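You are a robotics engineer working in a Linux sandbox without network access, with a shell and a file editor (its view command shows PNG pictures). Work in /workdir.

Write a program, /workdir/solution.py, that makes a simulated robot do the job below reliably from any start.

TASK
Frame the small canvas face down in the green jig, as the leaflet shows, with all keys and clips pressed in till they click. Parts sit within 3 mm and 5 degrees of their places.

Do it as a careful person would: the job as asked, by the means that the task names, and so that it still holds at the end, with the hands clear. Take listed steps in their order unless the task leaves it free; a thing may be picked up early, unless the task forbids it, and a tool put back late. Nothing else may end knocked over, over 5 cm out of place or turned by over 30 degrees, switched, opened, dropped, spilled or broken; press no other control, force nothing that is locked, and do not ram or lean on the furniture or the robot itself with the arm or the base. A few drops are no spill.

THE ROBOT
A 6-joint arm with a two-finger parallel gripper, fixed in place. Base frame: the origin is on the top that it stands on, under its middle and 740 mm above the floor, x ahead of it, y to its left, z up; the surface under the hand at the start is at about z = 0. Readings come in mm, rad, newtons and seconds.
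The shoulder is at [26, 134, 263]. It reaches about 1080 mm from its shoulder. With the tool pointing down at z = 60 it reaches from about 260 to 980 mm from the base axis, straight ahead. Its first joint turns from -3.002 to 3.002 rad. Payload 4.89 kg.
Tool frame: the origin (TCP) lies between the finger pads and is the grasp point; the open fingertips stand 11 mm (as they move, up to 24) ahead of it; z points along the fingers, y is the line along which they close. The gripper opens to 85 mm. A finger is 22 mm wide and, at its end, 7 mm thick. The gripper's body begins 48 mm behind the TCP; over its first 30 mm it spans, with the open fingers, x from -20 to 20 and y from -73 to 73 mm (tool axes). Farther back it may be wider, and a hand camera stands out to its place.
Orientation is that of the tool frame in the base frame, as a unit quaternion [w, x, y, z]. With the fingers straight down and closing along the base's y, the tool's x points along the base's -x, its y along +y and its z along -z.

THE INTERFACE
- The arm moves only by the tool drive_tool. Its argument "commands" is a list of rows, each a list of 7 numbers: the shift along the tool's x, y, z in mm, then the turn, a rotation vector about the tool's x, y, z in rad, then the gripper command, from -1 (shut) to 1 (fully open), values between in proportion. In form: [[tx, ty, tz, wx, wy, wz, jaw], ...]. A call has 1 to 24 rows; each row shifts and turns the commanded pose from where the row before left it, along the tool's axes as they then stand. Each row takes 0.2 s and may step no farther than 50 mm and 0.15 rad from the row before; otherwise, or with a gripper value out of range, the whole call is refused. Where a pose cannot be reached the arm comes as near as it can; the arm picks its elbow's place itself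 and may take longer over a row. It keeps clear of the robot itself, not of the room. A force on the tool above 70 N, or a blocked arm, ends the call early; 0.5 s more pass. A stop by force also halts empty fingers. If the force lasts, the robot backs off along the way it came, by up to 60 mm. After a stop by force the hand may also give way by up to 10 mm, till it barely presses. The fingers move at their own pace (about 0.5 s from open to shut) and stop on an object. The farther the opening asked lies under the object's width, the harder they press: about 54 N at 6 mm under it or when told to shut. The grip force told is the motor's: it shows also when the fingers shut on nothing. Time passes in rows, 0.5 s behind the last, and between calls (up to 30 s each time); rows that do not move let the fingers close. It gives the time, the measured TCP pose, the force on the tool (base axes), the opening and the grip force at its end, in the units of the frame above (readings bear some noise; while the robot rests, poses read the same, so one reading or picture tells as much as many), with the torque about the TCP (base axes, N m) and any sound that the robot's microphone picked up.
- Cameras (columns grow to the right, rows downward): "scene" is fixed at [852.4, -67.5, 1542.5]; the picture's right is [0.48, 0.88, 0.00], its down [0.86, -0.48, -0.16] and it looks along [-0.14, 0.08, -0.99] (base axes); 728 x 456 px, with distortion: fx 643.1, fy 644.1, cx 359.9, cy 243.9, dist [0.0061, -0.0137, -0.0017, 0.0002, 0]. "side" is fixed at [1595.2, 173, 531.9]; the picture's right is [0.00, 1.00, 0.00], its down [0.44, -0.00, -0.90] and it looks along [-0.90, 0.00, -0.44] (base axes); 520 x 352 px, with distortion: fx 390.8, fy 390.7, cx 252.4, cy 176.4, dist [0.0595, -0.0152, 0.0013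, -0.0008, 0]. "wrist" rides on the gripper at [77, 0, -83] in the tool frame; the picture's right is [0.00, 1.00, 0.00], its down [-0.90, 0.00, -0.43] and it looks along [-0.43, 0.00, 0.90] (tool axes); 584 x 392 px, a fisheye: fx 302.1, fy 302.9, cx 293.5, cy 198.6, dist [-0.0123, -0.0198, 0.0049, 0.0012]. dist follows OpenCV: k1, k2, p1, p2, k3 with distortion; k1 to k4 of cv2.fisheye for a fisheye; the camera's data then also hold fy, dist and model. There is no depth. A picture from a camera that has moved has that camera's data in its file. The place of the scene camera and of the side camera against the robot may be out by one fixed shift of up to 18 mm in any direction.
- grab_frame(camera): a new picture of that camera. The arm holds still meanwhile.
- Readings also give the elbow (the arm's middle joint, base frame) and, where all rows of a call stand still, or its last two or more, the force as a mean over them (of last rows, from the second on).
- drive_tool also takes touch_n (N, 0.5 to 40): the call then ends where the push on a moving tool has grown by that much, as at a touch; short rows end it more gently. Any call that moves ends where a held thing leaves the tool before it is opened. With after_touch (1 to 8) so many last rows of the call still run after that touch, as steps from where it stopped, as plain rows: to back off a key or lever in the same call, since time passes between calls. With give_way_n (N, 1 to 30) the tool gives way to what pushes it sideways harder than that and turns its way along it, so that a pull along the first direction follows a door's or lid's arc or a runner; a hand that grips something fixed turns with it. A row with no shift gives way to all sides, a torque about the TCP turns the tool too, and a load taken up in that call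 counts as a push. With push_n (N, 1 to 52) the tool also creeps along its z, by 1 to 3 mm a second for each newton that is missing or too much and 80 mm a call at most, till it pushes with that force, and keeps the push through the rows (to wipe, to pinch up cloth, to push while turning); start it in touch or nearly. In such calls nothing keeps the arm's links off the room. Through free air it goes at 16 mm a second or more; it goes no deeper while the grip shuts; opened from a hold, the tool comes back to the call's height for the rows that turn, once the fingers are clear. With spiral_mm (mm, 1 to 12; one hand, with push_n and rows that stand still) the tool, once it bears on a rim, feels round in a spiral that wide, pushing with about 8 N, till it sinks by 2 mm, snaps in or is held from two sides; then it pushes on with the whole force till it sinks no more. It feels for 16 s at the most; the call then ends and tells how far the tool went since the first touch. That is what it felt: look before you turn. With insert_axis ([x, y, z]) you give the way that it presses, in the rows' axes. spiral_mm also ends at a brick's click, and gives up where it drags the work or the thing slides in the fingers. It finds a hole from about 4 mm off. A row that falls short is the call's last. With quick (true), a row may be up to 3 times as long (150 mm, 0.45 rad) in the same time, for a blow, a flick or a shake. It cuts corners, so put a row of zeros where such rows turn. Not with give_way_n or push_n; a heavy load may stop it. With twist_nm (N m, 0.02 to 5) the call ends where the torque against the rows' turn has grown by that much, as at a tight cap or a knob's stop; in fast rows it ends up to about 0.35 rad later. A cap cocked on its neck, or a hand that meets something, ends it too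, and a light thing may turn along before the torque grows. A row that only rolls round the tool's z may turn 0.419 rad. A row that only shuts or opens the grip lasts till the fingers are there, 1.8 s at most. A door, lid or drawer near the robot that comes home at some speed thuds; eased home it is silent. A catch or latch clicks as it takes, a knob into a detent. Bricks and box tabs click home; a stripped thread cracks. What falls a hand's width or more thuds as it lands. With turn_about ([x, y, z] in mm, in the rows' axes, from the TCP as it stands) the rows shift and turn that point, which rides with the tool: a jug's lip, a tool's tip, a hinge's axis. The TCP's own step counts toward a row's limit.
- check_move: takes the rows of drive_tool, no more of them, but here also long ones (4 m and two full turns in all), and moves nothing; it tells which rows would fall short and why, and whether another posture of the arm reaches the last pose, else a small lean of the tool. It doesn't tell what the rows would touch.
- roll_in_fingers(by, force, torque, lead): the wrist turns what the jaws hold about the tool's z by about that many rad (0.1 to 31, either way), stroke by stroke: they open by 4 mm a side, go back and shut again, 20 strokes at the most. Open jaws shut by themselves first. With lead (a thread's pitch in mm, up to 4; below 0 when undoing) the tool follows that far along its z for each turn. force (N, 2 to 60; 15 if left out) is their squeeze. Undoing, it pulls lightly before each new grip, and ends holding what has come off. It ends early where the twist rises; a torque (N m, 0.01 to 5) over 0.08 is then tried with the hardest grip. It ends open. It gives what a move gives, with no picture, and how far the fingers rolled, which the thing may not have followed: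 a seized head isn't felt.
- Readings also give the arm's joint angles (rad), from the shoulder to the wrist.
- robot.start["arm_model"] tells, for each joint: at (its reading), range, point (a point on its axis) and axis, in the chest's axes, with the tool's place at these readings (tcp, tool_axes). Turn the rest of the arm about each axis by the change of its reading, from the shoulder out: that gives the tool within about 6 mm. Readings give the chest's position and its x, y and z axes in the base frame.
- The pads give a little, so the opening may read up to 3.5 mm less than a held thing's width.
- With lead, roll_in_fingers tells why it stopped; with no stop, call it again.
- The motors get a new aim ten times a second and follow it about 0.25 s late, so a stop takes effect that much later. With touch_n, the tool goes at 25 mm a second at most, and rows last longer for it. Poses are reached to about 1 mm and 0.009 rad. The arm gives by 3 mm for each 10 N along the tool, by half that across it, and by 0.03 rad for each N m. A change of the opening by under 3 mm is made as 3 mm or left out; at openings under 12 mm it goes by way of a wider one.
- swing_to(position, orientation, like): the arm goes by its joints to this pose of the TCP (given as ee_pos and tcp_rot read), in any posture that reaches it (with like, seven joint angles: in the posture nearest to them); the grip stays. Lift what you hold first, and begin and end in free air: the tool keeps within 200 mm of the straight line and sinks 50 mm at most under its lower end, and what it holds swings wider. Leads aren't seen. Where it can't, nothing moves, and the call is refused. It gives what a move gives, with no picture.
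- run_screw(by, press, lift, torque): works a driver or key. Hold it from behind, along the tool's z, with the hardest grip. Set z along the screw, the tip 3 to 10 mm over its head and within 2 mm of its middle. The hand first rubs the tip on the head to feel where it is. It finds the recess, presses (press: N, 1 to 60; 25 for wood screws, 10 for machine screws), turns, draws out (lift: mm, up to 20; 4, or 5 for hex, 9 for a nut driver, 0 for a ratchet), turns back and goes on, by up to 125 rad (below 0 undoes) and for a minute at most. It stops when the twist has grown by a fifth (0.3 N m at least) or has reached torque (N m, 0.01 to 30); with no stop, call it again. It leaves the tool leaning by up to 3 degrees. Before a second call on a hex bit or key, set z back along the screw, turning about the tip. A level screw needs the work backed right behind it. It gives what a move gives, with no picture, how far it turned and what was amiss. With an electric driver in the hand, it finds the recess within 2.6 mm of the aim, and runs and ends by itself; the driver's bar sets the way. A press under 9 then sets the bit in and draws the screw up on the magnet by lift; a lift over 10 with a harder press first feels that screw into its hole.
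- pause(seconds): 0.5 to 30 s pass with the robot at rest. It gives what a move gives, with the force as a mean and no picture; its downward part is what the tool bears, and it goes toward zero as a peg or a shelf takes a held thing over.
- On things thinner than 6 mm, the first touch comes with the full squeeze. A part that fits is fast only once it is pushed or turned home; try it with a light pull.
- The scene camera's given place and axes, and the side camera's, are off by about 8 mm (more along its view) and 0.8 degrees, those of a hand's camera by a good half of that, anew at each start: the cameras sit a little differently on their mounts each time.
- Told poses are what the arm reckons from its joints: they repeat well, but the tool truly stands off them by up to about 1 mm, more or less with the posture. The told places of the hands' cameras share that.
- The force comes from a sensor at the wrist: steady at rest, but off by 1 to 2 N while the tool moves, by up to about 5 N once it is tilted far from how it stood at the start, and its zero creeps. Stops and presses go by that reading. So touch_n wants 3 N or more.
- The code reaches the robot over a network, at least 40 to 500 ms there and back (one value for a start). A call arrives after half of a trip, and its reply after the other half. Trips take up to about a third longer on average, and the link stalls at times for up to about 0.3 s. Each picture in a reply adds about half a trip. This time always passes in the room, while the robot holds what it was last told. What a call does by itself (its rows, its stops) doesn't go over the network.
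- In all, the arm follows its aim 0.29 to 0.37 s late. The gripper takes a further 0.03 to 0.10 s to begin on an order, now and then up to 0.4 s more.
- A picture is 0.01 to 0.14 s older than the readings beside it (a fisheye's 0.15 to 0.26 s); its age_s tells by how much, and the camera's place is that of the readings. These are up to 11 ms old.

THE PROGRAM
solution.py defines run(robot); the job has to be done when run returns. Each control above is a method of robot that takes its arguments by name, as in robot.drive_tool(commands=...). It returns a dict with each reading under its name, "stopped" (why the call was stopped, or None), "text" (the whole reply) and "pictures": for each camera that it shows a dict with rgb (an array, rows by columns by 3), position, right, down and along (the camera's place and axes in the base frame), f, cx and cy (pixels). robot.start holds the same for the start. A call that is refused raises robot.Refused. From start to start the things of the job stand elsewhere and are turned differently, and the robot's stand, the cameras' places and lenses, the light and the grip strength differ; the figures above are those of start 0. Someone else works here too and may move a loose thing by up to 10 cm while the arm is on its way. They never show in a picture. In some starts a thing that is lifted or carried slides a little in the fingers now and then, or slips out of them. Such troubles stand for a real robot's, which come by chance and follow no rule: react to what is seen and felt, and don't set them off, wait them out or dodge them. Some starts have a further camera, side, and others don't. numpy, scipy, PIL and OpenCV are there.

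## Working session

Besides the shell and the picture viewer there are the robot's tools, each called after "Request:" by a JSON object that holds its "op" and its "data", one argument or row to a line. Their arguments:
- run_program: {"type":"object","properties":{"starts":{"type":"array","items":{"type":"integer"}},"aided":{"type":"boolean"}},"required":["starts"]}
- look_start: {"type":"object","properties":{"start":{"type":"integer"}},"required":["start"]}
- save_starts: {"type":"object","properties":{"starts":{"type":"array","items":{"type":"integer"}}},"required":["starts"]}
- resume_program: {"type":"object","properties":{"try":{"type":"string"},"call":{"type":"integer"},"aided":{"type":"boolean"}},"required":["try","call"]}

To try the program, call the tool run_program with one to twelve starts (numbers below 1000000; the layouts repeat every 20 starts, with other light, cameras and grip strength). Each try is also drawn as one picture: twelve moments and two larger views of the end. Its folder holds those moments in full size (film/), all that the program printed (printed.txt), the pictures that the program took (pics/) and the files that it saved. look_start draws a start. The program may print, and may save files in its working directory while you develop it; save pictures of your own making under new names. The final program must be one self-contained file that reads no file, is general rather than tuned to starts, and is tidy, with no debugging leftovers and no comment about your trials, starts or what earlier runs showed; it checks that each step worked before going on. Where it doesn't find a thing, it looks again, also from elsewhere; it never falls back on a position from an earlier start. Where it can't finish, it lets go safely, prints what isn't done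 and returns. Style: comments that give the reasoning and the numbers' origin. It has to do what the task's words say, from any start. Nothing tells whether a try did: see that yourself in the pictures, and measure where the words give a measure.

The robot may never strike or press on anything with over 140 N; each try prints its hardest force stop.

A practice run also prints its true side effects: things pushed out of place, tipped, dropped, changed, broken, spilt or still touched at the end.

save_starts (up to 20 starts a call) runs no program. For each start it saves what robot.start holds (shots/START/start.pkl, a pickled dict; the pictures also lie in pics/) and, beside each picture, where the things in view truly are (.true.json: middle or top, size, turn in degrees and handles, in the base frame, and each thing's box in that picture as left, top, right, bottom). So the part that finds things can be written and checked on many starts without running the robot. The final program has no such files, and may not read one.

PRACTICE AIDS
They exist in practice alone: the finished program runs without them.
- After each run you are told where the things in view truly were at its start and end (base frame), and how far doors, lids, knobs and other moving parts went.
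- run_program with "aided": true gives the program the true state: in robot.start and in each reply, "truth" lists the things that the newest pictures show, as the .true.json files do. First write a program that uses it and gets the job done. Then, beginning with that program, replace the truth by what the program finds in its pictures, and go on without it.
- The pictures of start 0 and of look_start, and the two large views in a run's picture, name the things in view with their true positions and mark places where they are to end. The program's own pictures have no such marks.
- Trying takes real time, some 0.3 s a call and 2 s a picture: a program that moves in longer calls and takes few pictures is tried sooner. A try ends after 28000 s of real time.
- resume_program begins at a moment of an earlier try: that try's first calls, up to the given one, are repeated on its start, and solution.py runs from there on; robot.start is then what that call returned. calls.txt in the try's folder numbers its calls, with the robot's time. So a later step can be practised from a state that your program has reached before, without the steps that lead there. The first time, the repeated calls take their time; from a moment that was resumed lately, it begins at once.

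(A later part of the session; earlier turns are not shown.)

View /workdir/view/a.jpg

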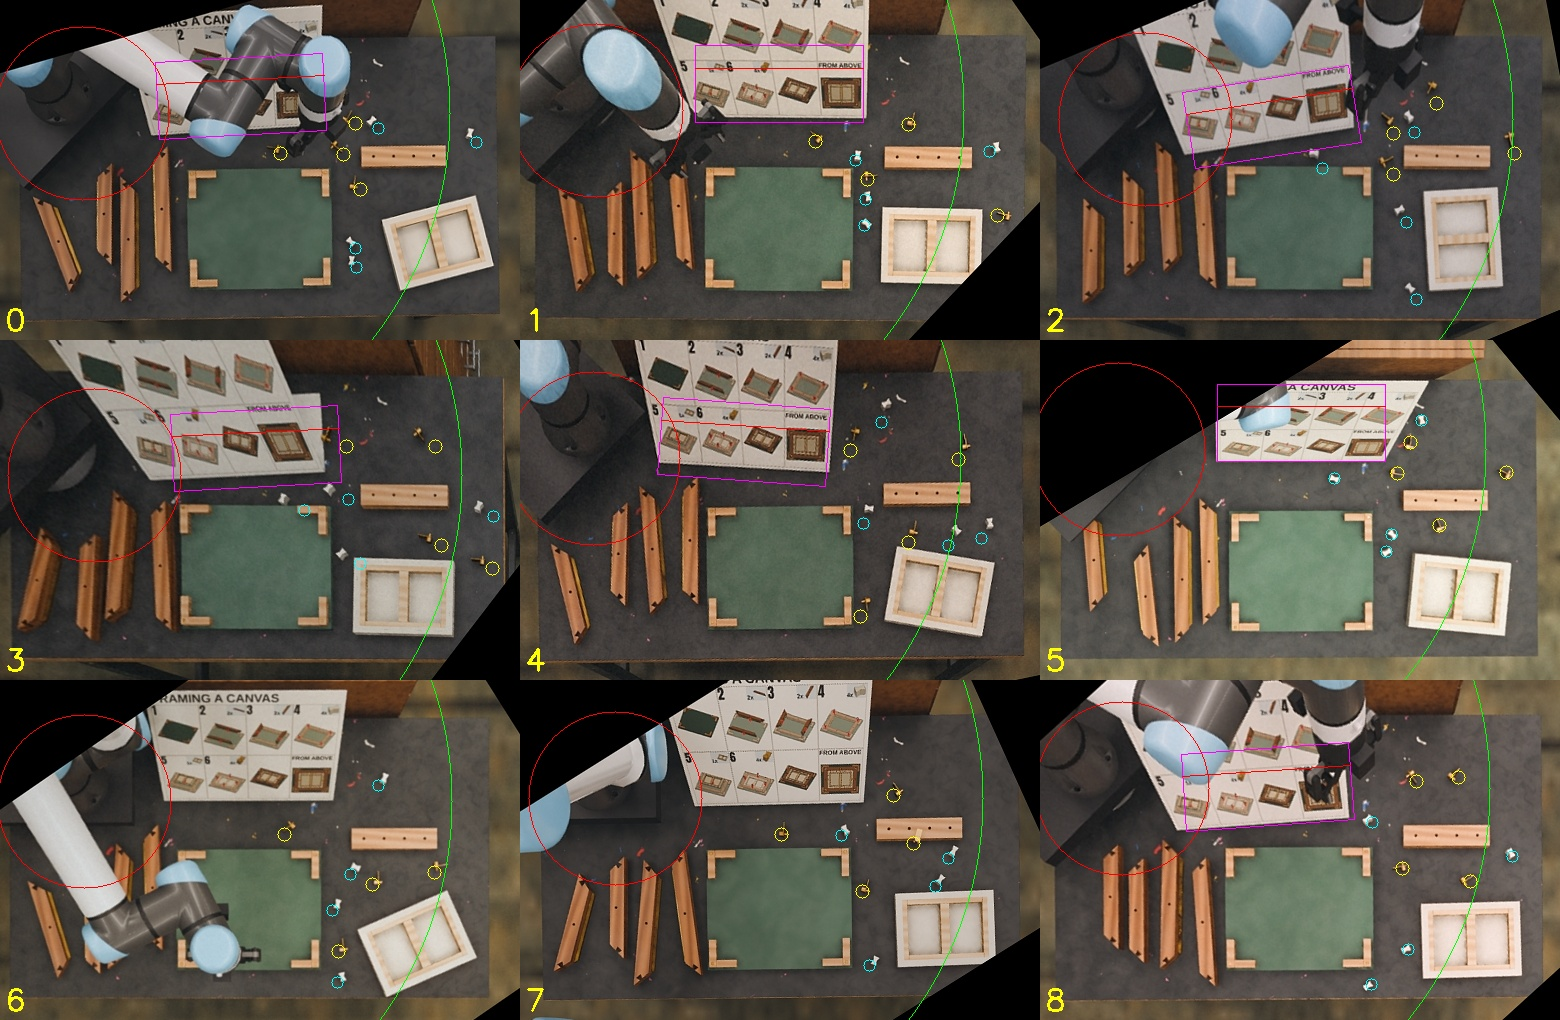

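View /workdir/view/b.jpg

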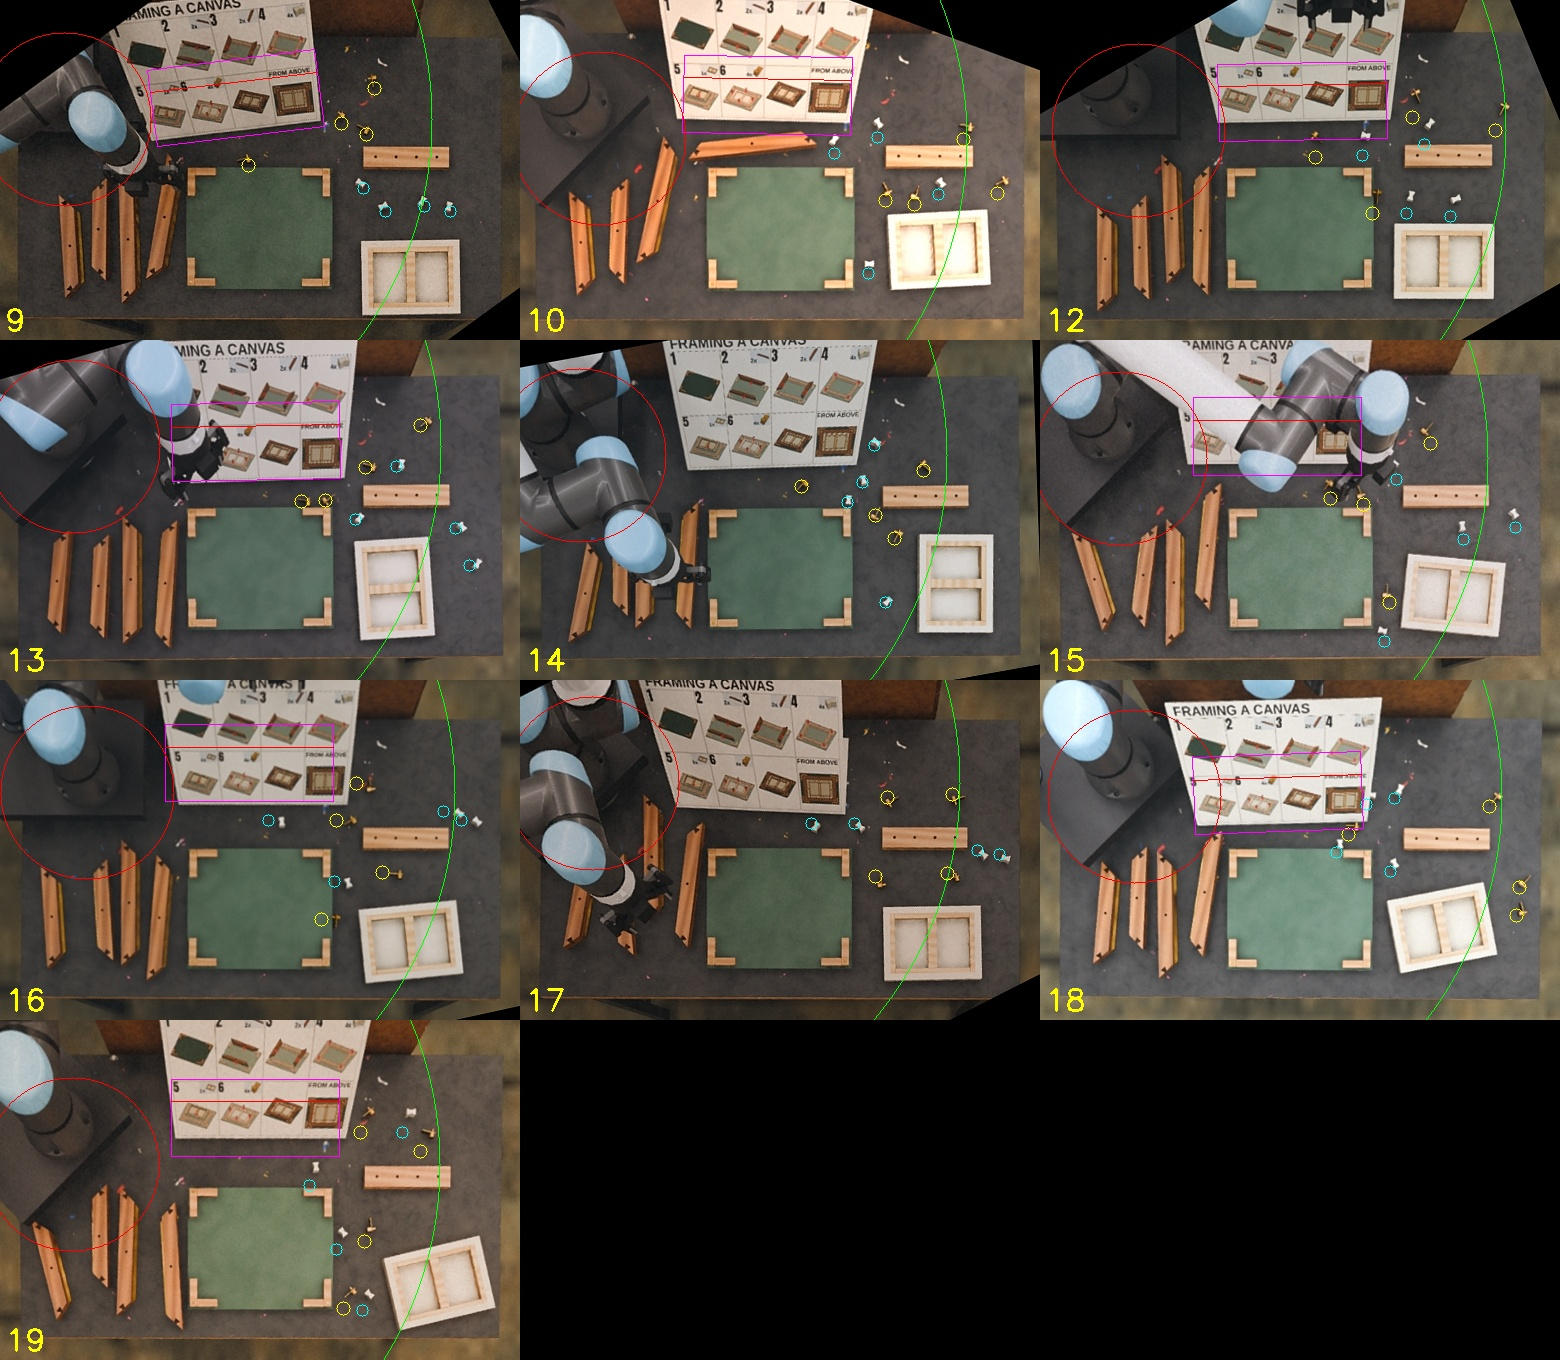

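```bash
mkdir -p /workdir/src; cd /workdir; cat > src/p1_geometry.py <<'E'
import math

import cv2
import numpy as np
from scipy.ndimage import map_coordinates
from scipy.spatial.transform import Rotation

rad = math.radians
inv = np.linalg.inv
norm = np.linalg.norm
UP = np.array([0.0, 0.0, 1.0])


class Failed(Exception):
    """A step did not work; the part is looked for anew and the step is tried again."""


# ----------------------------------------------------------------------------------------
# Poses: 4 x 4 matrices, in mm and rad
# ----------------------------------------------------------------------------------------

def shift(x=0.0, y=0.0, z=0.0):
    pose = np.eye(4)
    pose[:3, 3] = x, y, z
    return pose


def turn(x=0.0, y=0.0, z=0.0):
    pose = np.eye(4)
    pose[:3, :3] = cv2.Rodrigues(np.array([x, y, z], float))[0]
    return pose


def level(point, yaw):
    return shift(*point) @ turn(z=yaw)


def moved(pose, point):
    """The same attitude at another point."""
    return shift(*(point - pose[:3, 3])) @ pose


def apply(pose, points):
    return np.asarray(points, float) @ pose[:3, :3].T + pose[:3, 3]


def yaw_of(pose):
    return math.atan2(pose[1, 0], pose[0, 0])


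def turn_between(a, b):
    """Rotation vector, in base axes, that takes attitude a to attitude b."""
    return Rotation.from_matrix(b[:3, :3] @ a[:3, :3].T).as_rotvec()


def distance(a, b):
    return norm(a[:3, 3] - b[:3, 3])


def lattice(*axes):
    return np.stack(np.meshgrid(*axes, indexing="ij"), -1).reshape(-1, len(axes)).astype(float)


def between(a, b, count, long_way=False):
    """Poses after a, up to b. The turn about the vertical is kept apart from the tilt, so
    that a level load stays level and the wrist can be sent round either way."""
    _, _, z, w = Rotation.from_matrix(b[:3, :3] @ a[:3, :3].T).as_quat()
    yaw = (2 * math.atan2(z, w) + math.pi) % math.tau - math.pi
    tilt = turn_between(a, turn(z=-yaw) @ b)
    if long_way:
        yaw -= math.copysign(math.tau, yaw)
    t = np.arange(1, count + 1)[:, None] / count
    poses = np.tile(np.eye(4), (count, 1, 1))
    turns = Rotation.from_rotvec(t * yaw * UP) * Rotation.from_rotvec(t * tilt)
    poses[:, :3, :3] = turns.as_matrix() @ a[:3, :3]
    poses[:, :3, 3] = a[:3, 3] + t * (b[:3, 3] - a[:3, 3])
    return poses


def line(a, b, step=45.0, angle=0.13, long_way=False):
    """Rows from a to b; the defaults keep under the drive's 50 mm and 0.15 rad a row."""
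    sweep = 8 * norm(turn_between(a, between(a, b, 8, long_way)[0]))
    count = max(1, math.ceil(distance(a, b) / step), math.ceil(sweep / angle))
    return between(a, b, count, long_way)


class Box:
    """Something the hand must keep clear of."""

    def __init__(self, pose, low, high):
        self.pose = pose @ shift(*np.add(low, high) / 2)
        self.half = np.subtract(high, low) / 2

    def gap(self, points):
        """Signed distance of points from the box."""
        d = np.abs((points - self.pose[:3, 3]) @ self.pose[:3, :3]) - self.half
        outside = np.maximum(d, 0)
        return np.sqrt(np.einsum("...i,...i", outside, outside)) + np.minimum(d.max(-1), 0)

    def points(self, spacing):
        axes = [np.linspace(-h, h, 1 + math.ceil(2 * h / spacing)) for h in self.half]
        return apply(self.pose, lattice(*axes))


E
cat > src/p2_arm.py <<'E'
# ----------------------------------------------------------------------------------------
# The arm: where its links go for a tool pose, and driving it
# ----------------------------------------------------------------------------------------

# Link lengths and joint ranges as robot.start["arm_model"] tells them; the ranges are
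# taken in by about 0.1 rad, the elbow's by more, as a stretched arm follows badly.
SHOULDER = np.array([60.0, 0.0, 263.0])
UPPER_ARM, FOREARM, SIDE_OFFSET, WRIST_LINK, TOOL_LENGTH = 425.0, 392.0, 134.0, 100.0, 242.0
JOINT_LOW = np.array([-2.85, -1.55, 0.22, -1.05, 0.25, -2.85])
JOINT_HIGH = np.array([2.85, 1.85, 2.75, 4.65, 2.89, 2.85])
HAND_CAMERA = np.array([77.0, 0.0, -83.0])
FINGERS_DOWN = turn(y=math.pi)


def finger_reach(opening):
    """How far the fingertips stand ahead of the TCP; the linkage swings them on an arc."""
    return float(np.interp(opening, [20, 30, 40, 55, 70, 85], [24, 23.3, 22.4, 20.1, 16.3, 11]))


def hand_pose(point, yaw, lean=0.0):
    """Fingers down with the camera looking along yaw; lean tips the fingers that way."""
    return level(point, yaw) @ FINGERS_DOWN @ turn(y=-lean)


def posture(poses):
    """Joint angles (NaN out of reach), and balls [centre, radius] that fill the links."""
    x, y, z, tcp = (poses[:, :3, k] for k in range(4))
    wrist = tcp - TOOL_LENGTH * z
    to = wrist - SHOULDER
    with np.errstate(invalid="ignore"):
        swing = np.arctan2(to[:, 1], to[:, 0]) - np.arcsin(SIDE_OFFSET / norm(to[:, :2], axis=1))
        ahead = np.stack([np.cos(swing), np.sin(swing), 0 * swing], 1)
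        left = np.cross(UP, ahead)
        link = np.cross(z, left)
        link /= norm(link, axis=1, keepdims=True)
        knuckle = wrist - WRIST_LINK * link
        r, h = np.sum((knuckle - SHOULDER) * ahead, 1), knuckle[:, 2] - SHOULDER[2]
        bend = np.arccos((r * r + h * h - UPPER_ARM ** 2 - FOREARM ** 2) / (2 * UPPER_ARM * FOREARM))
        lift = np.arctan2(r, h) - np.arctan2(FOREARM * np.sin(bend), UPPER_ARM + FOREARM * np.cos(bend))
        joints = np.stack([swing, lift, bend, lift + bend + np.arctan2(link[:, 2], np.sum(link * ahead, 1)),
                           np.arccos(np.sum(z * left, 1)),
                           np.arctan2(np.sum(y * link, 1), -np.sum(x * link, 1))], 1)
    upper = UPPER_ARM * (ahead * np.sin(lift)[:, None] + UP * np.cos(lift)[:, None])
    root, elbow = SHOULDER + 138 * left, SHOULDER + upper
    # Housings and tubes as measured on the arm: ends, radius, number of balls.
    tubes = [(root - 50 * left, root + 20 * left, 60, 3), (root, root + upper, 48, 15),
             (elbow + 27 * left, elbow + 147 * left, 55, 4), (elbow, knuckle - 127 * left, 40, 12),
             (knuckle - 140 * left, knuckle, 42, 5), (knuckle, wrist + 10 * link, 42, 4),
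             (wrist - 20 * z, tcp - 150 * z, 42, 4)]
    centres = np.concatenate([a[:, None] + np.linspace(0, 1, n)[:, None] * (b - a)[:, None]
                              for a, b, _, n in tubes], 1)
    return joints, centres, np.concatenate([[radius] * n for _, _, radius, n in tubes])


def finger_points(opening):
    """Points on both fingers: 22 mm wide, 7 thick at the end and 13 from 5 mm behind it."""
    tip = finger_reach(opening)
    section = [(0, 0), (7, 0), (13, 6), (0, 10), (13, 16), (0, 24), (14, 28), (0, 37), (18, 40)]
    return np.array([(x, side * (opening / 2 + out), tip - back) for side in (-1, 1)
                     for x in (-11, -4, 4, 11) for out, back in section])


def hand_balls(opening):
    """Fingers, linkage, body and camera as balls [centre, radius] in the tool frame."""
    knuckle = 38 + 0.2 * opening
    balls = [(0, side * y, z, r) for side in (-1, 1) for y, z, r in
             ((opening / 2 + 12, finger_reach(opening) - 50, 15), (knuckle, -55, 20), (knuckle - 5, -80, 20))]
    balls += [(0, 0, -65, 24), (0, 0, -100, 38), (0, 0, -130, 40), (-38, 0, -130, 22),
              (45, 0, -110, 25), (82, 0, -98, 30)]
    return np.vstack([np.c_[finger_points(opening), np.zeros(72)], balls])


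class Arm:
    """Drives the tool through absolute poses. Rows are steps from the last commanded pose,
    so that pose is kept track of in `aim`."""

    def __init__(self, robot):
        self.robot = robot
        self.read(robot.start)
        self.aim = self.pose
        self.opening = min(self.width, 85.0)

    def read(self, reply):
        w, x, y, z = reply["tcp_rot"]
        self.pose = shift(*reply["ee_pos"])
        self.pose[:3, :3] = Rotation.from_quat([x, y, z, w]).as_matrix()
        self.force = np.array(reply.get("mean force", reply["wrist_force"]), float)
        self.moment = np.array(reply["moment"], float)
        self.width = reply["gripper_width"]
        self.heard = str(reply.get("heard") or "")
        self.stopped = reply["stopped"] or ""

    def rows(self, poses):
        steps = inv(np.concatenate([self.aim[None], poses[:-1]])) @ poses
        turns = Rotation.from_matrix(steps[:, :3, :3]).as_rotvec()
        return np.c_[steps[:, :3, 3], turns, np.full(len(poses), self.opening / 42.5 - 1)].tolist()

    def follow(self, poses, **guard):
        """Drives through the poses. True if a touch that was asked for ended the move."""
        for chunk in np.array_split(np.asarray(poses), math.ceil(len(poses) / 24)):
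            self.read(self.robot.drive_tool(commands=self.rows(chunk), **guard))
            self.aim = chunk[-1]
            if "touch_n" in guard and "touch" in self.stopped:
                # A touch leaves the attitude as it was commanded on the way.
                nearest = chunk[norm(chunk[:, :3, 3] - self.pose[:3, 3], axis=1).argmin()]
                self.aim = moved(nearest, self.pose[:3, 3])
                return True
            # Beyond the arm's give (0.3 mm a newton), a miss means that a row fell short.
            short = (distance(self.aim, self.pose) > 8 + 0.3 * norm(self.force)
                     or norm(turn_between(self.aim, self.pose)) > 0.06)
            if self.stopped or short:
                self.aim = self.pose
                raise Failed(self.stopped.split(".")[0] or "the arm fell short")
        return False

    def move(self, pose, step=45.0, angle=0.13, **guard):
        return self.follow(line(self.aim, pose, step, angle), **guard)

    def nudge(self, offset, step=45.0, **guard):
        return self.move(shift(*offset) @ self.aim, step, **guard)

    def rest(self, rows=2):
        self.follow([self.aim] * rows)

    def rezero(self):
        """In free air the readings show where the commanded pose is, to the joints' play."""
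        if distance(self.aim, self.pose) > 1.2:
            self.aim = moved(self.aim, self.pose[:3, 3])
        if norm(turn_between(self.aim, self.pose)) > 0.01:
            self.aim = moved(self.pose, self.aim[:3, 3])

    def settle(self, pose, tolerance=0.3, step=10.0):
        """Closes the loop on the readings: a single move only gets within about 1 mm."""
        for gain in (1.0, 0.8, 0.8, 0.8, 0.8):
            miss, twist = pose[:3, 3] - self.pose[:3, 3], turn_between(self.pose, pose)
            if norm(miss) < tolerance and norm(twist) < 0.005:
                return
            self.move(moved(turn(*gain * twist) @ self.aim, self.aim[:3, 3] + gain * miss), step, 0.06)

    def grip(self, opening):
        self.opening = float(opening)
        self.follow([self.aim])


E
cat > dev/exlib.py <<'E'
import pickle
np.set_printoptions(precision=2, suppress=True, linewidth=170)
LOG=[]
def say(a,n): print(n,'p',a.pose[:3,3],'err',a.pose[:3,3]-a.aim[:3,3],turn_between(a.aim,a.pose)*1000,'F',a.force,a.moment,'w',a.width,a.heard,a.stopped[:90])
def shot(a,name,cam='wrist'):
    a.rest(); o=a.robot.grab_frame(camera=cam); LOG.append((name,a.pose[:3,3],a.pose[:3,:3],o['pictures'][cam],o.get('truth'),a.width)); pickle.dump(LOG,open('log.pkl','wb')); return o
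def cam_at(target,yaw,lean,dist):
    T=hand_pose([0,0,0],yaw,lean); R=T[:3,:3]
    return moved(T,np.array(target,float)-R@np.array([-.43,0,.903])*dist-R@HAND_CAMERA)
def fly(a,T,z):
    a.rezero(); A=moved(a.aim,np.r_[a.aim[:2,3],max(z,a.aim[2,3])]); B=moved(T,np.r_[T[:2,3],max(z,T[2,3])])
    for lw in (False,True):
        P=line(A,B,long_way=lw); q=posture(np.concatenate([A[None],P]))[0]
        if np.abs(np.diff(q,axis=0)).max()<1 and np.abs(q[:,5]).max()<2.95: break
    else: print('no way',q[[0,-1]])
    a.follow(np.concatenate([line(a.aim,A),P,line(B,T,20)]))
def truth(a,name,cam='scene'): return [(t['name'],t['centre'],t['yaw'],t['tilt']) for t in a.robot.grab_frame(camera=cam)['truth'] if name in t['name']]
E
cat > dev/ex8.py <<'E'
def run(robot):
    a=Arm(robot); print(robot.start['joint angles'],posture(a.pose[None])[0])
    L=level([279,229,0],rad(54))@shift(0,-96.5,0)
    a.move(moved(a.aim,np.r_[a.aim[:2,3],420]))
    board=L@turn(x=math.atan2(265,137))   # y up the board, z out of its face
    top=apply(board,[0,298,0]); mid=apply(board,[0,150,0]); print(top)
    for tgt,yaw,lean,d in ((mid,rad(144),rad(0),420),(top,rad(144),rad(-20),230),(top,rad(-36),rad(10),260),(apply(board,[210,200,0]),rad(234-360),rad(20),330)):
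        T=cam_at(tgt,yaw,lean,d); print(T[:3,3],posture(T[None])[0])
        o=robot.check_move(commands=a.rows(T[None])); print({k:v for k,v in o.items()})
        try: fly(a,T,380)
        except Failed as e: print('failed',e)
        say(a,'look'); print(o and robot.start['joint angles'] and posture(a.pose[None])[0]); shot(a,'leaf')
    for k in (0,math.pi):
        G=board@shift(0,298-25+24,-2)@turn(x=math.pi/2)@turn(z=k); print(G,posture(G[None])[0])
    G=min((board@shift(0,298-25+24,-2)@turn(x=math.pi/2)@turn(z=k) for k in (0,math.pi)),key=lambda G:abs(posture(G[None])[0][0,5]))
    fly(a,G@shift(z=-60),380); a.grip(40); shot(a,'hover')
    print(a.move(G,4,touch_n=4)); say(a,'on'); shot(a,'on')
    a.grip(0); say(a,'grip'); shot(a,'gripped'); print(truth(a,'leaf'))
    L1=level([337,370,0],rad(45))@shift(0,-96.5,0); D=L1@inv(L); G0=a.aim
    P=line(G0,D@G0,10,.02)
    for c in np.array_split(P,4): a.follow(c); say(a,'slide')
    a.grip(40); say(a,'open'); shot(a,'open'); print(truth(a,'leaf'))
    a.grip(0); a.move(G0,10,.02); say(a,'back'); a.grip(40); a.move(a.aim@shift(z=-60),10); shot(a,'off'); print(truth(a,'leaf'))
    fly(a,hand_pose([500,100,380],0),380)
E
cat src/p1_geometry.py src/p2_arm.py dev/exlib.py dev/ex8.py > solution.py; grep -h -o "STOP.*" runs/*/printed.txt | sort | uniq -c | head
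```

```text
      2 STOP stopped in row 10: the force on the tool changed by as much as was asked; the commanded pose now lies on the row's line, as far along as the tool got
      1 STOP stopped in row 11: the held thing left the tool; the commanded pose is now the measured one
      2 STOP stopped in row 12: the force on the tool changed by as much as was ask
      1 STOP stopped in row 12: the force on the tool changed by as much as was asked; the commanded pose now lies on the row's line, as far along as the tool got
      1 STOP stopped in row 12: the force on the tool passed its limit at 86 N (the
      1 STOP stopped in row 13: the force on the tool changed by as much as was ask
      1 STOP stopped in row 13: the force on the tool changed by as much as was asked; the commanded pose now lies on the row's line, as far along as the tool got
      2 STOP stopped in row 15: the force on the tool changed by as much as was asked; the commanded pose now lies on the row's line, as far along as the tool got
      1 STOP stopped in row 1: the force on the tool passed its limit at 70 N (the 
      1 STOP stopped in row 4: the force on the tool changed by as much as was aske
```

Request:
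{"op": "run_program", "data": {
  "starts": [2],
  "aided": true
}}

```text
start 2: the program crashed; ended at 29 s after 20 calls; force stops 0; side effects: none; picture: runs/011_start2/film.png
truly, at the start (base frame, mm): long frame moulding middle [396.0, -88.0, 12.0], turned 139.0 degrees; short frame moulding middle [273.0, -205.0, 12.0], turned -44.0 degrees; long frame moulding middle [306.0, -115.0, 12.0], turned -42.0 degrees; short frame moulding middle [252.0, -322.0, 12.0], turned -46.0 degrees; small canvas middle [864.0, 338.0, 9.0], turned 139.0 degrees; dovetail key middle [703.0, 279.0, 8.0], turned -150.0 degrees; canvas clip middle [523.0, 416.0, 7.0], turned -67.0 degrees; dovetail key middle [857.0, 163.0, 8.0], turned -45.0 degrees; canvas clip middle [546.0, 543.0, 7.0], turned 34.0 degrees; dovetail key middle [458.0, 228.0, 8.0], turned 167.0 degrees; canvas clip middle [772.0, 594.0, 7.0], turned 73.0 degrees; dovetail key middle [558.0, 455.0, 8.0], turned -53.0 degrees; canvas clip middle [596.0, 342.0, 7.0], turned 177.0 degrees; clip holder middle [693.0, 453.0, 8.0], turned 45.0 degrees; leaflet middle [279.0, 229.0, 133.0], turned 54.0 degrees
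truly, at the end (base frame, mm): long frame moulding middle [396.0, -88.0, 12.0], turned 139.0 degrees; short frame moulding middle [273.0, -205.0, 12.0], turned -44.0 degrees; long frame moulding middle [306.0, -115.0, 12.0], turned -42.0 degrees; short frame moulding middle [252.0, -322.0, 12.0], turned -46.0 degrees; small canvas middle [864.0, 338.0, 9.0], turned 139.0 degrees; dovetail key middle [703.0, 279.0, 8.0], turned -150.0 degrees; canvas clip middle [523.0, 416.0, 7.0], turned -67.0 degrees; dovetail key middle [857.0, 163.0, 8.0], turned -45.0 degrees; canvas clip middle [546.0, 543.0, 7.0], turned 34.0 degrees; dovetail key middle [458.0, 228.0, 8.0], turned 167.0 degrees; canvas clip middle [772.0, 594.0, 7.0], turned 73.0 degrees; dovetail key middle [558.0, 455.0, 8.0], turned -53.0 degrees; canvas clip middle [596.0, 342.0, 7.0], turned 177.0 degrees; leaflet middle [282.0, 225.0, 133.0], turned 56.0 degrees
': [240.0, 180.0, 18.0], 'yaw': 139.0, 'tilt': 0, 'foot_top_z': [0.0, 18.0]}, {'name': 'dovetail key', 'centre': [703.0, 279.0, 8.0], 'size': [24.0, 24.0, 16.0], 'yaw': -150.0, 'tilt': 0, 'foot_top_z': [0.0, 16.0]}, {'name': 'canvas clip', 'centre': [523.0, 416.0, 7.0], 'size': [14.0, 34.0, 22.0], 'yaw': -67.0, 'tilt': 90, 'foot_top_z': [0.0, 14.0]}, {'name': 'dovetail key', 'centre': [857.0, 163.0, 8.0], 'size': [24.0, 24.0, 16.0], 'yaw': -45.0, 'tilt': 0, 'foot_top_z': [0.0, 16.0]}, {'name': 'canvas clip', 'centre': [546.0, 543.0, 7.0], 'size': [14.0, 34.0, 22.0], 'yaw': 34.0, 'tilt': 90, 'foot_top_z': [0.0, 14.0]}, {'name': 'dovetail key', 'centre': [458.0, 228.0, 8.0], 'size': [24.0, 24.0, 16.0], 'yaw': 167.0, 'tilt': 0, 'foot_top_z': [0.0, 16.0]}, {'name': 'canvas clip', 'centre': [772.0, 594.0, 7.0], 'size': [14.0, 34.0, 22.0], 'yaw': 73.0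, 'tilt': 90, 'foot_top_z': [0.0, 14.0]}, {'name': 'dovetail key', 'centre': [558.0, 455.0, 8.0], 'size': [24.0, 24.0, 16.0], 'yaw': -53.0, 'tilt': 0, 'foot_top_z': [0.0, 16.0]}, {'name': 'canvas clip', 'centre': [596.0, 342.0, 7.0], 'size': [14.0, 34.0, 22.0], 'yaw': 177.0, 'tilt': 90, 'foot_top_z': [0.0, 14.0]}, {'name': 'leaflet', 'centre': [282.0, 225.0, 133.0], 'size': [420.0, 193.0, 265.0], 'yaw': 56.0, 'tilt': 0, 'foot_top_z': [0.0, 265.0]}], 'pictures': {}}
look p [485.3 504.8 357.1] err [ 0.03 -0.19 -0.39] [-5.51 -0.19 -3.68] F [ 1.5 -1.  -0.6] [ 0.13  0.22 -0.12] w 85.1  
[[0.7  0.62 0.94 1.21 1.66 2.92]]
[[  0.59   0.72   0.37 245.29]
 [  0.81  -0.52  -0.27 253.49]
 [  0.     0.46  -0.89 262.91]
 [  0.     0.     0.     1.  ]] [[ 0.87 -0.33  2.41  2.12  2.05  3.06]]
[[ -0.59  -0.72   0.37 245.29]
 [ -0.81   0.52  -0.27 253.49]
 [  0.    -0.46  -0.89 262.91]
 [  0.     0.     0.     1.  ]] [[ 0.87 -0.33  2.41  2.12  2.05 -0.09]]
Traceback (most recent call last):
  File "solution.py", line 281, in run
    fly(a,G@shift(z=-60),380); a.grip(40); shot(a,'hover')
    ~~~^^^^^^^^^^^^^^^^^^^^^^
  File "solution.py", line 264, in fly
    a.follow(np.concatenate([line(a.aim,A),P,line(B,T,20)]))
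    ~~~~~~~~^^^^^^^^^^^^^^^^^^^^^^^^^^^^^^^^^^^^^^^^^^^^^^^^
  File "solution.py", line 217, in follow
    raise Failed(self.stopped.split(".")[0] or "the arm fell short")
<run_path>.Failed: the arm fell short
```

```bash
cd /workdir; cut -c1-700 runs/011_start2/printed.txt | head -30; cat runs/011_start2/calls.txt | cut -c1-150| tail -5; python3 - <<'E'
import pickle,cv2,numpy as np
L=pickle.load(open('runs/011_start2/log.pkl','rb'))
ims=[l[3]['rgb'][:,:,::-1] for l in L]
cv2.imwrite('view/a.jpg',np.vstack([np.hstack(ims[:2]),np.hstack(ims[2:4])]))
E
```

```text
[0.234, 0.26, 0.0, 1.513, 1.773, 1.571, 0.232] [[0.23 0.26 1.51 1.77 1.57 0.23]]
[246.35 252.72 264.72]
[385.15 151.87 429.51] [[ 0.05 -0.38  1.92  1.53  1.57 -2.46]]
{'stopped': None, 'text': 'every row is in reach', 'every row is in reach': '', 'truth': [{'name': 'long frame moulding', 'centre': [396.0, -88.0, 12.0], 'size': [310.0, 41.0, 24.0], 'yaw': 139.0, 'tilt': 0, 'foot_top_z': [0.0, 24.0]}, {'name': 'short frame moulding', 'centre': [273.0, -205.0, 12.0], 'size': [250.0, 41.0, 24.0], 'yaw': -44.0, 'tilt': 0, 'foot_top_z': [0.0, 24.0]}, {'name': 'long frame moulding', 'centre': [306.0, -115.0, 12.0], 'size': [310.0, 41.0, 24.0], 'yaw': -42.0, 'tilt': 0, 'foot_top_z': [0.0, 24.0]}, {'name': 'short frame moulding', 'centre': [252.0, -322.0, 12.0], 'size': [250.0, 41.0, 24.0], 'yaw': -46.0, 'tilt': 0, 'foot_top_z': [0.0, 24.0]}, {'name': 'small canva
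look p [385.4 152.1 429.9] err [0.25 0.23 0.39] [ 1.9  -0.62 -1.9 ] F [0.6 0.6 0.3] [-0.08  0.09  0.  ] w 85.1  
[[ 0.05 -0.38  1.92  1.53  1.57 -2.46]]
[228.5  265.69 389.38] [[ 0.84 -0.46  2.11  1.69  1.92 -1.68]]
{'stopped': None, 'text': "would fall short: row 1 (row 1: the arm would meet the robot's body; short by 66.0 mm and 0.122 rad; no clear posture reaches the last pose from here; it does with the tool turned by [-0.192, 0.14, -0.087] rad about the base axes)", 'would fall short': "row 1 (row 1: the arm would meet the robot's body; short by 66.0 mm and 0.122 rad; no clear posture reaches the last pose from here; it does with the tool turned by [-0.192, 0.14, -0.087] rad about the base axes)", 'truth': [{'name': 'long frame moulding', 'centre': [396.0, -88.0, 12.0], 'size': [310.0, 41.0, 24.0], 'yaw': 139.0, 'tilt': 0, 'foot_top_z': [0.0, 24.0]}, {'name': 'short frame moulding', 'centre': [273.
failed the arm fell short
look p [281.2 227.7 403.7] err [0. 0. 0.] [0. 0. 0.] F [0.  0.2 0. ] [-0.01 -0.01 -0.01] w 85.1  
[[ 0.53 -0.51  2.09  1.68  1.78 -1.99]]
[197.3  288.36 408.15] [[ 0.83 -0.47  2.03  1.59  1.74  1.46]]
{'stopped': None, 'text': "would fall short: row 1 (row 1: the arm would meet the robot's body; short by 103.0 mm and 3.124 rad; no clear posture reaches the last pose from here; it does with the tool turned by [-0.419, 0.297, -0.087] rad about the base axes)", 'would fall short': "row 1 (row 1: the arm would meet the robot's body; short by 103.0 mm and 3.124 rad; no clear posture reaches the last pose from here; it does with the tool turned by [-0.419, 0.297, -0.087] rad about the base axes)", 'truth': [{'name': 'long frame moulding', 'centre': [396.0, -88.0, 12.0], 'size': [310.0, 41.0, 24.0], 'yaw': 139.0, 'tilt': 0, 'foot_top_z': [0.0, 24.0]}, {'name':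 'short frame moulding', 'centre': [
failed the arm fell short
look p [280.7 227.9 403.9] err [0. 0. 0.] [0. 0. 0.] F [ 0.2  0.2 -0.3] [-0.02  0.01 -0.02] w 85.1  
[[ 0.53 -0.5   2.08  1.66  1.78 -1.94]]
[485.27 504.99 357.49] [[0.7  0.61 0.94 1.21 1.65 2.91]]
{'stopped': None, 'text': 'would fall short: row 1 (row 1: joint 6 at its end (1 is at the shoulder); short by 72.0 mm and 0.349 rad; another posture of the arm reaches the last pose)', 'would fall short': 'row 1 (row 1: joint 6 at its end (1 is at the shoulder); short by 72.0 mm and 0.349 rad; another posture of the arm reaches the last pose)', 'truth': [{'name': 'long frame moulding', 'centre': [396.0, -88.0, 12.0], 'size': [310.0, 41.0, 24.0], 'yaw': 139.0, 'tilt': 0, 'foot_top_z': [0.0, 24.0]}, {'name': 'short frame moulding', 'centre': [273.0, -205.0, 12.0], 'size': [250.0, 41.0, 24.0], 'yaw': -44.0, 'tilt': 0, 'foot_top_z': [0.0, 24.0]}, {'name': 'long frame moulding', 'centre': [306.0
look p [485.3 504.8 357.1] err [ 0.03 -0.19 -0.39] [-5.51 -0.19 -3.68] F [ 1.5 -1.  -0.6] [ 0.13  0.22 -0.12] w 85.1  
[[0.7  0.62 0.94 1.21 1.66 2.92]]
[[  0.59   0.72   0.37 245.29]
 [  0.81  -0.52  -0.27 253.49]
 [  0.     0.46  -0.89 262.91]
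 [  0.     0.     0.     1.  ]] [[ 0.87 -0.33  2.41  2.12  2.05  3.06]]
[[ -0.59  -0.72   0.37 245.29]
 [ -0.81   0.52  -0.27 253.49]
 [  0.    -0.46  -0.89 262.91]
 [  0.     0.     0.     1.  ]] [[ 0.87 -0.33  2.41  2.12  2.05 -0.09]]
Traceback (most recent call last):
16 22.2 s drive_tool
17 23.3 s drive_tool
18 23.3 s grab_frame
19 27.1 s drive_tool
20 29.4 s drive_tool
```

View /workdir/view/a.jpg

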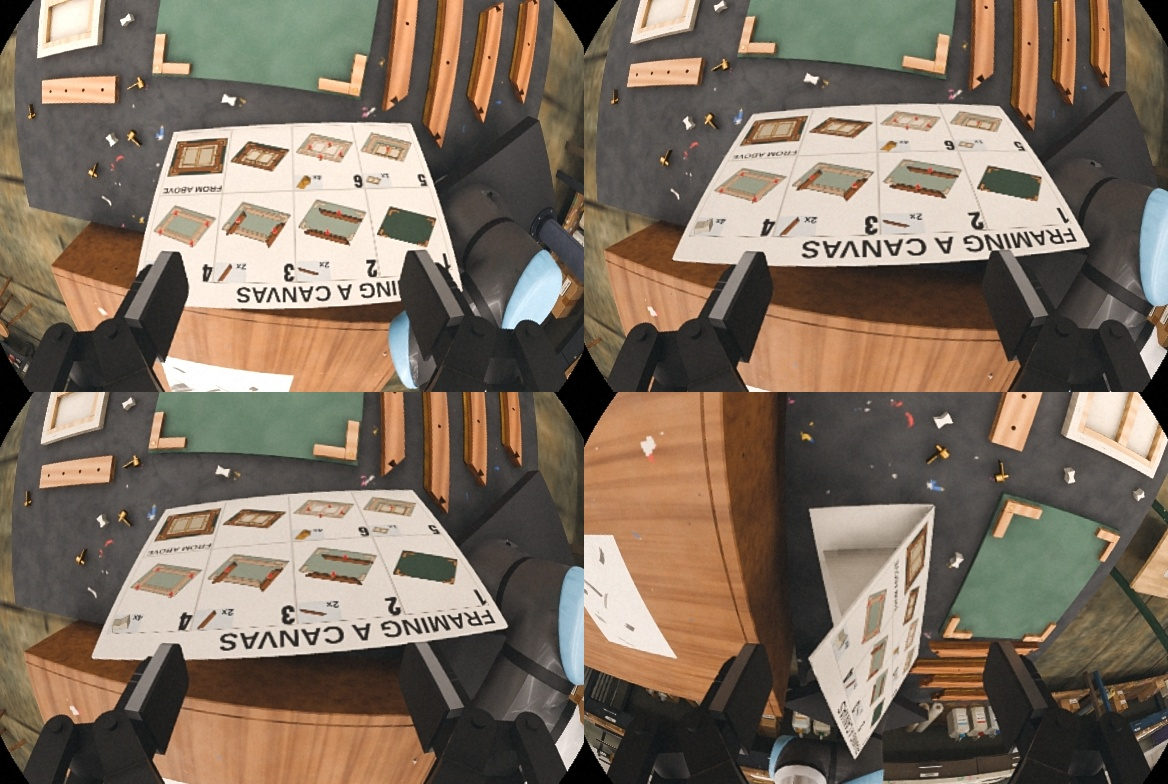

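```bash
cd /workdir; cat > dev/ex9.py <<'E'
import re
def run(robot):
    a=Arm(robot); out=[]
    f0=math.atan2(a.aim[1,3],a.aim[0,3]-60)
    P=lambda f,r,z:[60+r*math.cos(f),r*math.sin(f),z]
    for f in np.radians([-75,-60,-45,-30,-15,0,20,45,70,100]):
        s=''
        for z,dy in ((35,0),(35,90),(35,-90),(35,140),(80,0),(200,0),(300,0),(400,0)):
            W=[hand_pose(P(f0,550,380),f0)]+[hand_pose(P(g,550,380),g) for g in np.linspace(f0,f,4)[1:]]+[hand_pose(P(f,550,z),f+rad(dy)-.3),hand_pose(P(f,180,z),f+rad(dy)-.3)]
            t=robot.check_move(commands=a.rows(np.array(W)))['text']
            m=re.search(r'row (\d+): ([^;]*); short by ([\d.]+)',t)
            s+=' | %d %d: '%(z,dy)+('ok' if not m else '%s %s %d'%(m[1],m[2][-8:],180+float(m[3])))
            if m: out.append((f,z,dy,m[1],m[2],180+float(m[3])))
        print(round(math.degrees(f)),s)
    print({o[4] for o in out})
    pickle.dump(out,open('keep.pkl','wb'))
E
cat src/p1_geometry.py src/p2_arm.py dev/exlib.py dev/ex9.py > solution.py
```

```text
(no output)
```

Request:
{"op": "run_program", "data": {
  "starts": [2,1],
  "aided": true
}}

```text
start 2: the program ran to its end; ended at 5 s after 80 calls; force stops 0; side effects: none; picture: runs/012_start2/film.png
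truly, at the start (base frame, mm): long frame moulding middle [396.0, -88.0, 12.0], turned 139.0 degrees; short frame moulding middle [273.0, -205.0, 12.0], turned -44.0 degrees; long frame moulding middle [306.0, -115.0, 12.0], turned -42.0 degrees; short frame moulding middle [252.0, -322.0, 12.0], turned -46.0 degrees; small canvas middle [864.0, 338.0, 9.0], turned 139.0 degrees; dovetail key middle [703.0, 279.0, 8.0], turned -150.0 degrees; canvas clip middle [523.0, 416.0, 7.0], turned -67.0 degrees; dovetail key middle [857.0, 163.0, 8.0], turned -45.0 degrees; canvas clip middle [546.0, 543.0, 7.0], turned 34.0 degrees; dovetail key middle [458.0, 228.0, 8.0], turned 167.0 degrees; canvas clip middle [772.0, 594.0, 7.0], turned 73.0 degrees; dovetail key middle [558.0, 455.0, 8.0], turned -53.0 degrees; canvas clip middle [596.0, 342.0, 7.0], turned 177.0 degrees; clip holder middle [693.0, 453.0, 8.0], turned 45.0 degrees; leaflet middle [279.0, 229.0, 133.0], turned 54.0 degrees
truly, at the end (base frame, mm): long frame moulding middle [396.0, -88.0, 12.0], turned 139.0 degrees; short frame moulding middle [273.0, -205.0, 12.0], turned -44.0 degrees; long frame moulding middle [306.0, -115.0, 12.0], turned -42.0 degrees; short frame moulding middle [252.0, -322.0, 12.0], turned -46.0 degrees; small canvas middle [864.0, 338.0, 9.0], turned 139.0 degrees; dovetail key middle [703.0, 279.0, 8.0], turned -150.0 degrees; canvas clip middle [523.0, 416.0, 7.0], turned -67.0 degrees; dovetail key middle [857.0, 163.0, 8.0], turned -45.0 degrees; canvas clip middle [546.0, 543.0, 7.0], turned 34.0 degrees; dovetail key middle [458.0, 228.0, 8.0], turned 167.0 degrees; canvas clip middle [772.0, 594.0, 7.0], turned 73.0 degrees; dovetail key middle [558.0, 455.0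, 8.0], turned -53.0 degrees; canvas clip middle [596.0, 342.0, 7.0], turned 177.0 degrees; clip holder middle [693.0, 453.0, 8.0], turned 45.0 degrees; leaflet middle [279.0, 229.0, 133.0], turned 54.0 degrees
-75  | 35 0: 6 t's body 283 | 35 90: 6 t's body 303 | 35 -90: 6 t's body 303 | 35 140: 6 t's body 286 | 80 0: 6 t's body 271 | 200 0: 6 t's body 215 | 300 0: ok | 400 0: ok
-60  | 35 0: 6 t's body 283 | 35 90: 6 t's body 283 | 35 -90: 6 t's body 283 | 35 140: 6 t's body 301 | 80 0: 6 t's body 271 | 200 0: 6 t's body 215 | 300 0: ok | 400 0: ok
-45  | 35 0: 6 t's body 283 | 35 90: 6 t's body 283 | 35 -90: 6 t's body 283 | 35 140: 6 t's body 283 | 80 0: 6 t's body 271 | 200 0: 6 t's body 215 | 300 0: ok | 400 0: ok
-30  | 35 0: 6 t's body 283 | 35 90: 6 t's body 283 | 35 -90: 6 t's body 283 | 35 140: 6 t's body 283 | 80 0: 6 t's body 271 | 200 0: 6 t's body 215 | 300 0: ok | 400 0: ok
-15  | 35 0: 6 t's body 283 | 35 90: 6 t's body 283 | 35 -90: 6 t's body 283 | 35 140: 6 t's body 283 | 80 0: 6 t's body 271 | 200 0: 6 t's body 215 | 300 0: ok | 400 0: ok
0  | 35 0: 6 t's body 283 | 35 90: 6 t's body 283 | 35 -90: 6 t's body 283 | 35 140: 6 t's body 283 | 80 0: 6 t's body 271 | 200 0: 6 t's body 215 | 300 0: ok | 400 0: ok
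20  | 35 0: 6 t's body 283 | 35 90: 6 t's body 283 | 35 -90: 6 t's body 283 | 35 140: 6 t's body 283 | 80 0: 6 t's body 271 | 200 0: 6 t's body 215 | 300 0: ok | 400 0: ok
45  | 35 0: 6 t's body 283 | 35 90: 6 t's body 283 | 35 -90: 6 t's body 283 | 35 140: 6 t's body 283 | 80 0: 6 t's body 271 | 200 0: 6 t's body 215 | 300 0: ok | 400 0: ok
70  | 35 0: 6 t's body 283 | 35 90: 6 t's body 283 | 35 -90: 6 t's body 283 | 35 140: 6 t's body 283 | 80 0: 6 t's body 273 | 200 0: 6 t's body 322 | 300 0: 6 t's body 374 | 400 0: 6 t's body 395
100  | 35 0: 6 t's body 283 | 35 90: 6 t's body 283 | 35 -90: 6 t's body 283 | 35 140: 6 t's body 283 | 80 0: 6 t's body 273 | 200 0: 6 t's body 343 | 300 0: 6 t's body 400 | 400 0: 6 t's body 424
{"the arm would meet the robot's body"}

start 1: the program ran to its end; ended at 25 s after 80 calls; force stops 0; side effects: none; picture: runs/012_start1/film.png
truly, at the start (base frame, mm): long frame moulding middle [392.0, -24.0, 12.0], turned 141.0 degrees; short frame moulding middle [331.0, -181.0, 12.0], turned 136.0 degrees; long frame moulding middle [345.0, -98.0, 12.0], turned -42.0 degrees; short frame moulding middle [276.0, -253.0, 12.0], turned -35.0 degrees; small canvas middle [886.0, 344.0, 9.0], turned 44.0 degrees; dovetail key middle [693.0, 319.0, 8.0], turned 103.0 degrees; canvas clip middle [662.0, 358.0, 7.0], turned 154.0 degrees; dovetail key middle [737.0, 271.0, 8.0], turned 137.0 degrees; canvas clip middle [955.0, 524.0, 7.0], turned -43.0 degrees; dovetail key middle [605.0, 370.0, 8.0], turned 84.0 degrees; canvas clip middle [636.0, 527.0, 7.0], turned -133.0 degrees; dovetail key middle [826.0, 623.0, 8.0], turned 102.0 degrees; canvas clip middle [501.0, 332.0, 7.0], turned -67.0 degrees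; leaflet middle [337.0, 370.0, 133.0], turned 45.0 degrees
truly, at the end (base frame, mm): long frame moulding middle [392.0, -24.0, 12.0], turned 141.0 degrees; short frame moulding middle [331.0, -181.0, 12.0], turned 136.0 degrees; long frame moulding middle [345.0, -98.0, 12.0], turned -42.0 degrees; short frame moulding middle [276.0, -253.0, 12.0], turned -35.0 degrees; small canvas middle [886.0, 344.0, 9.0], turned 44.0 degrees; dovetail key middle [693.0, 319.0, 8.0], turned 103.0 degrees; canvas clip middle [662.0, 358.0, 7.0], turned 154.0 degrees; dovetail key middle [737.0, 271.0, 8.0], turned 137.0 degrees; canvas clip middle [955.0, 524.0, 7.0], turned -43.0 degrees; dovetail key middle [605.0, 370.0, 8.0], turned 84.0 degrees; canvas clip middle [636.0, 527.0, 7.0], turned -133.0 degrees; dovetail key middle [826.0, 623.0, 8.0], turned 102.0 degrees; canvas clip middle [501.0, 332.0, 7.0], turned -67.0 degrees; leaflet middle [337.0, 370.0, 133.0], turned 45.0 degrees
-75  | 35 0: 6 t's body 283 | 35 90: 6 t's body 301 | 35 -90: 6 t's body 301 | 35 140: 6 t's body 286 | 80 0: 6 t's body 271 | 200 0: 6 t's body 215 | 300 0: ok | 400 0: ok
-60  | 35 0: 6 t's body 283 | 35 90: 6 t's body 283 | 35 -90: 6 t's body 283 | 35 140: 6 t's body 301 | 80 0: 6 t's body 271 | 200 0: 6 t's body 215 | 300 0: ok | 400 0: ok
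-45  | 35 0: 6 t's body 283 | 35 90: 6 t's body 283 | 35 -90: 6 t's body 283 | 35 140: 6 t's body 283 | 80 0: 6 t's body 271 | 200 0: 6 t's body 215 | 300 0: ok | 400 0: ok
-30  | 35 0: 6 t's body 283 | 35 90: 6 t's body 283 | 35 -90: 6 t's body 283 | 35 140: 6 t's body 283 | 80 0: 6 t's body 271 | 200 0: 6 t's body 215 | 300 0: ok | 400 0: ok
-15  | 35 0: 6 t's body 283 | 35 90: 6 t's body 283 | 35 -90: 6 t's body 283 | 35 140: 6 t's body 283 | 80 0: 6 t's body 271 | 200 0: 6 t's body 215 | 300 0: ok | 400 0: ok
0  | 35 0: 6 t's body 283 | 35 90: 6 t's body 283 | 35 -90: 6 t's body 283 | 35 140: 6 t's body 283 | 80 0: 6 t's body 271 | 200 0: 6 t's body 215 | 300 0: ok | 400 0: ok
20  | 35 0: 6 t's body 283 | 35 90: 6 t's body 283 | 35 -90: 6 t's body 283 | 35 140: 6 t's body 283 | 80 0: 6 t's body 271 | 200 0: 6 t's body 215 | 300 0: ok | 400 0: ok
45  | 35 0: 6 t's body 283 | 35 90: 6 t's body 283 | 35 -90: 6 t's body 283 | 35 140: 6 t's body 283 | 80 0: 6 t's body 273 | 200 0: 6 t's body 216 | 300 0: ok | 400 0: ok
70  | 35 0: 6 t's body 283 | 35 90: 6 t's body 283 | 35 -90: 6 t's body 283 | 35 140: 6 t's body 283 | 80 0: 6 t's body 271 | 200 0: 6 t's body 322 | 300 0: 6 t's body 374 | 400 0: 6 t's body 395
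100  | 35 0: 6 t's body 283 | 35 90: 6 t's body 283 | 35 -90: 6 t's body 283 | 35 140: 6 t's body 283 | 80 0: 6 t's body 273 | 200 0: 6 t's body 343 | 300 0: 6 t's body 400 | 400 0: 6 t's body 423
{"the arm would meet the robot's body"}
```

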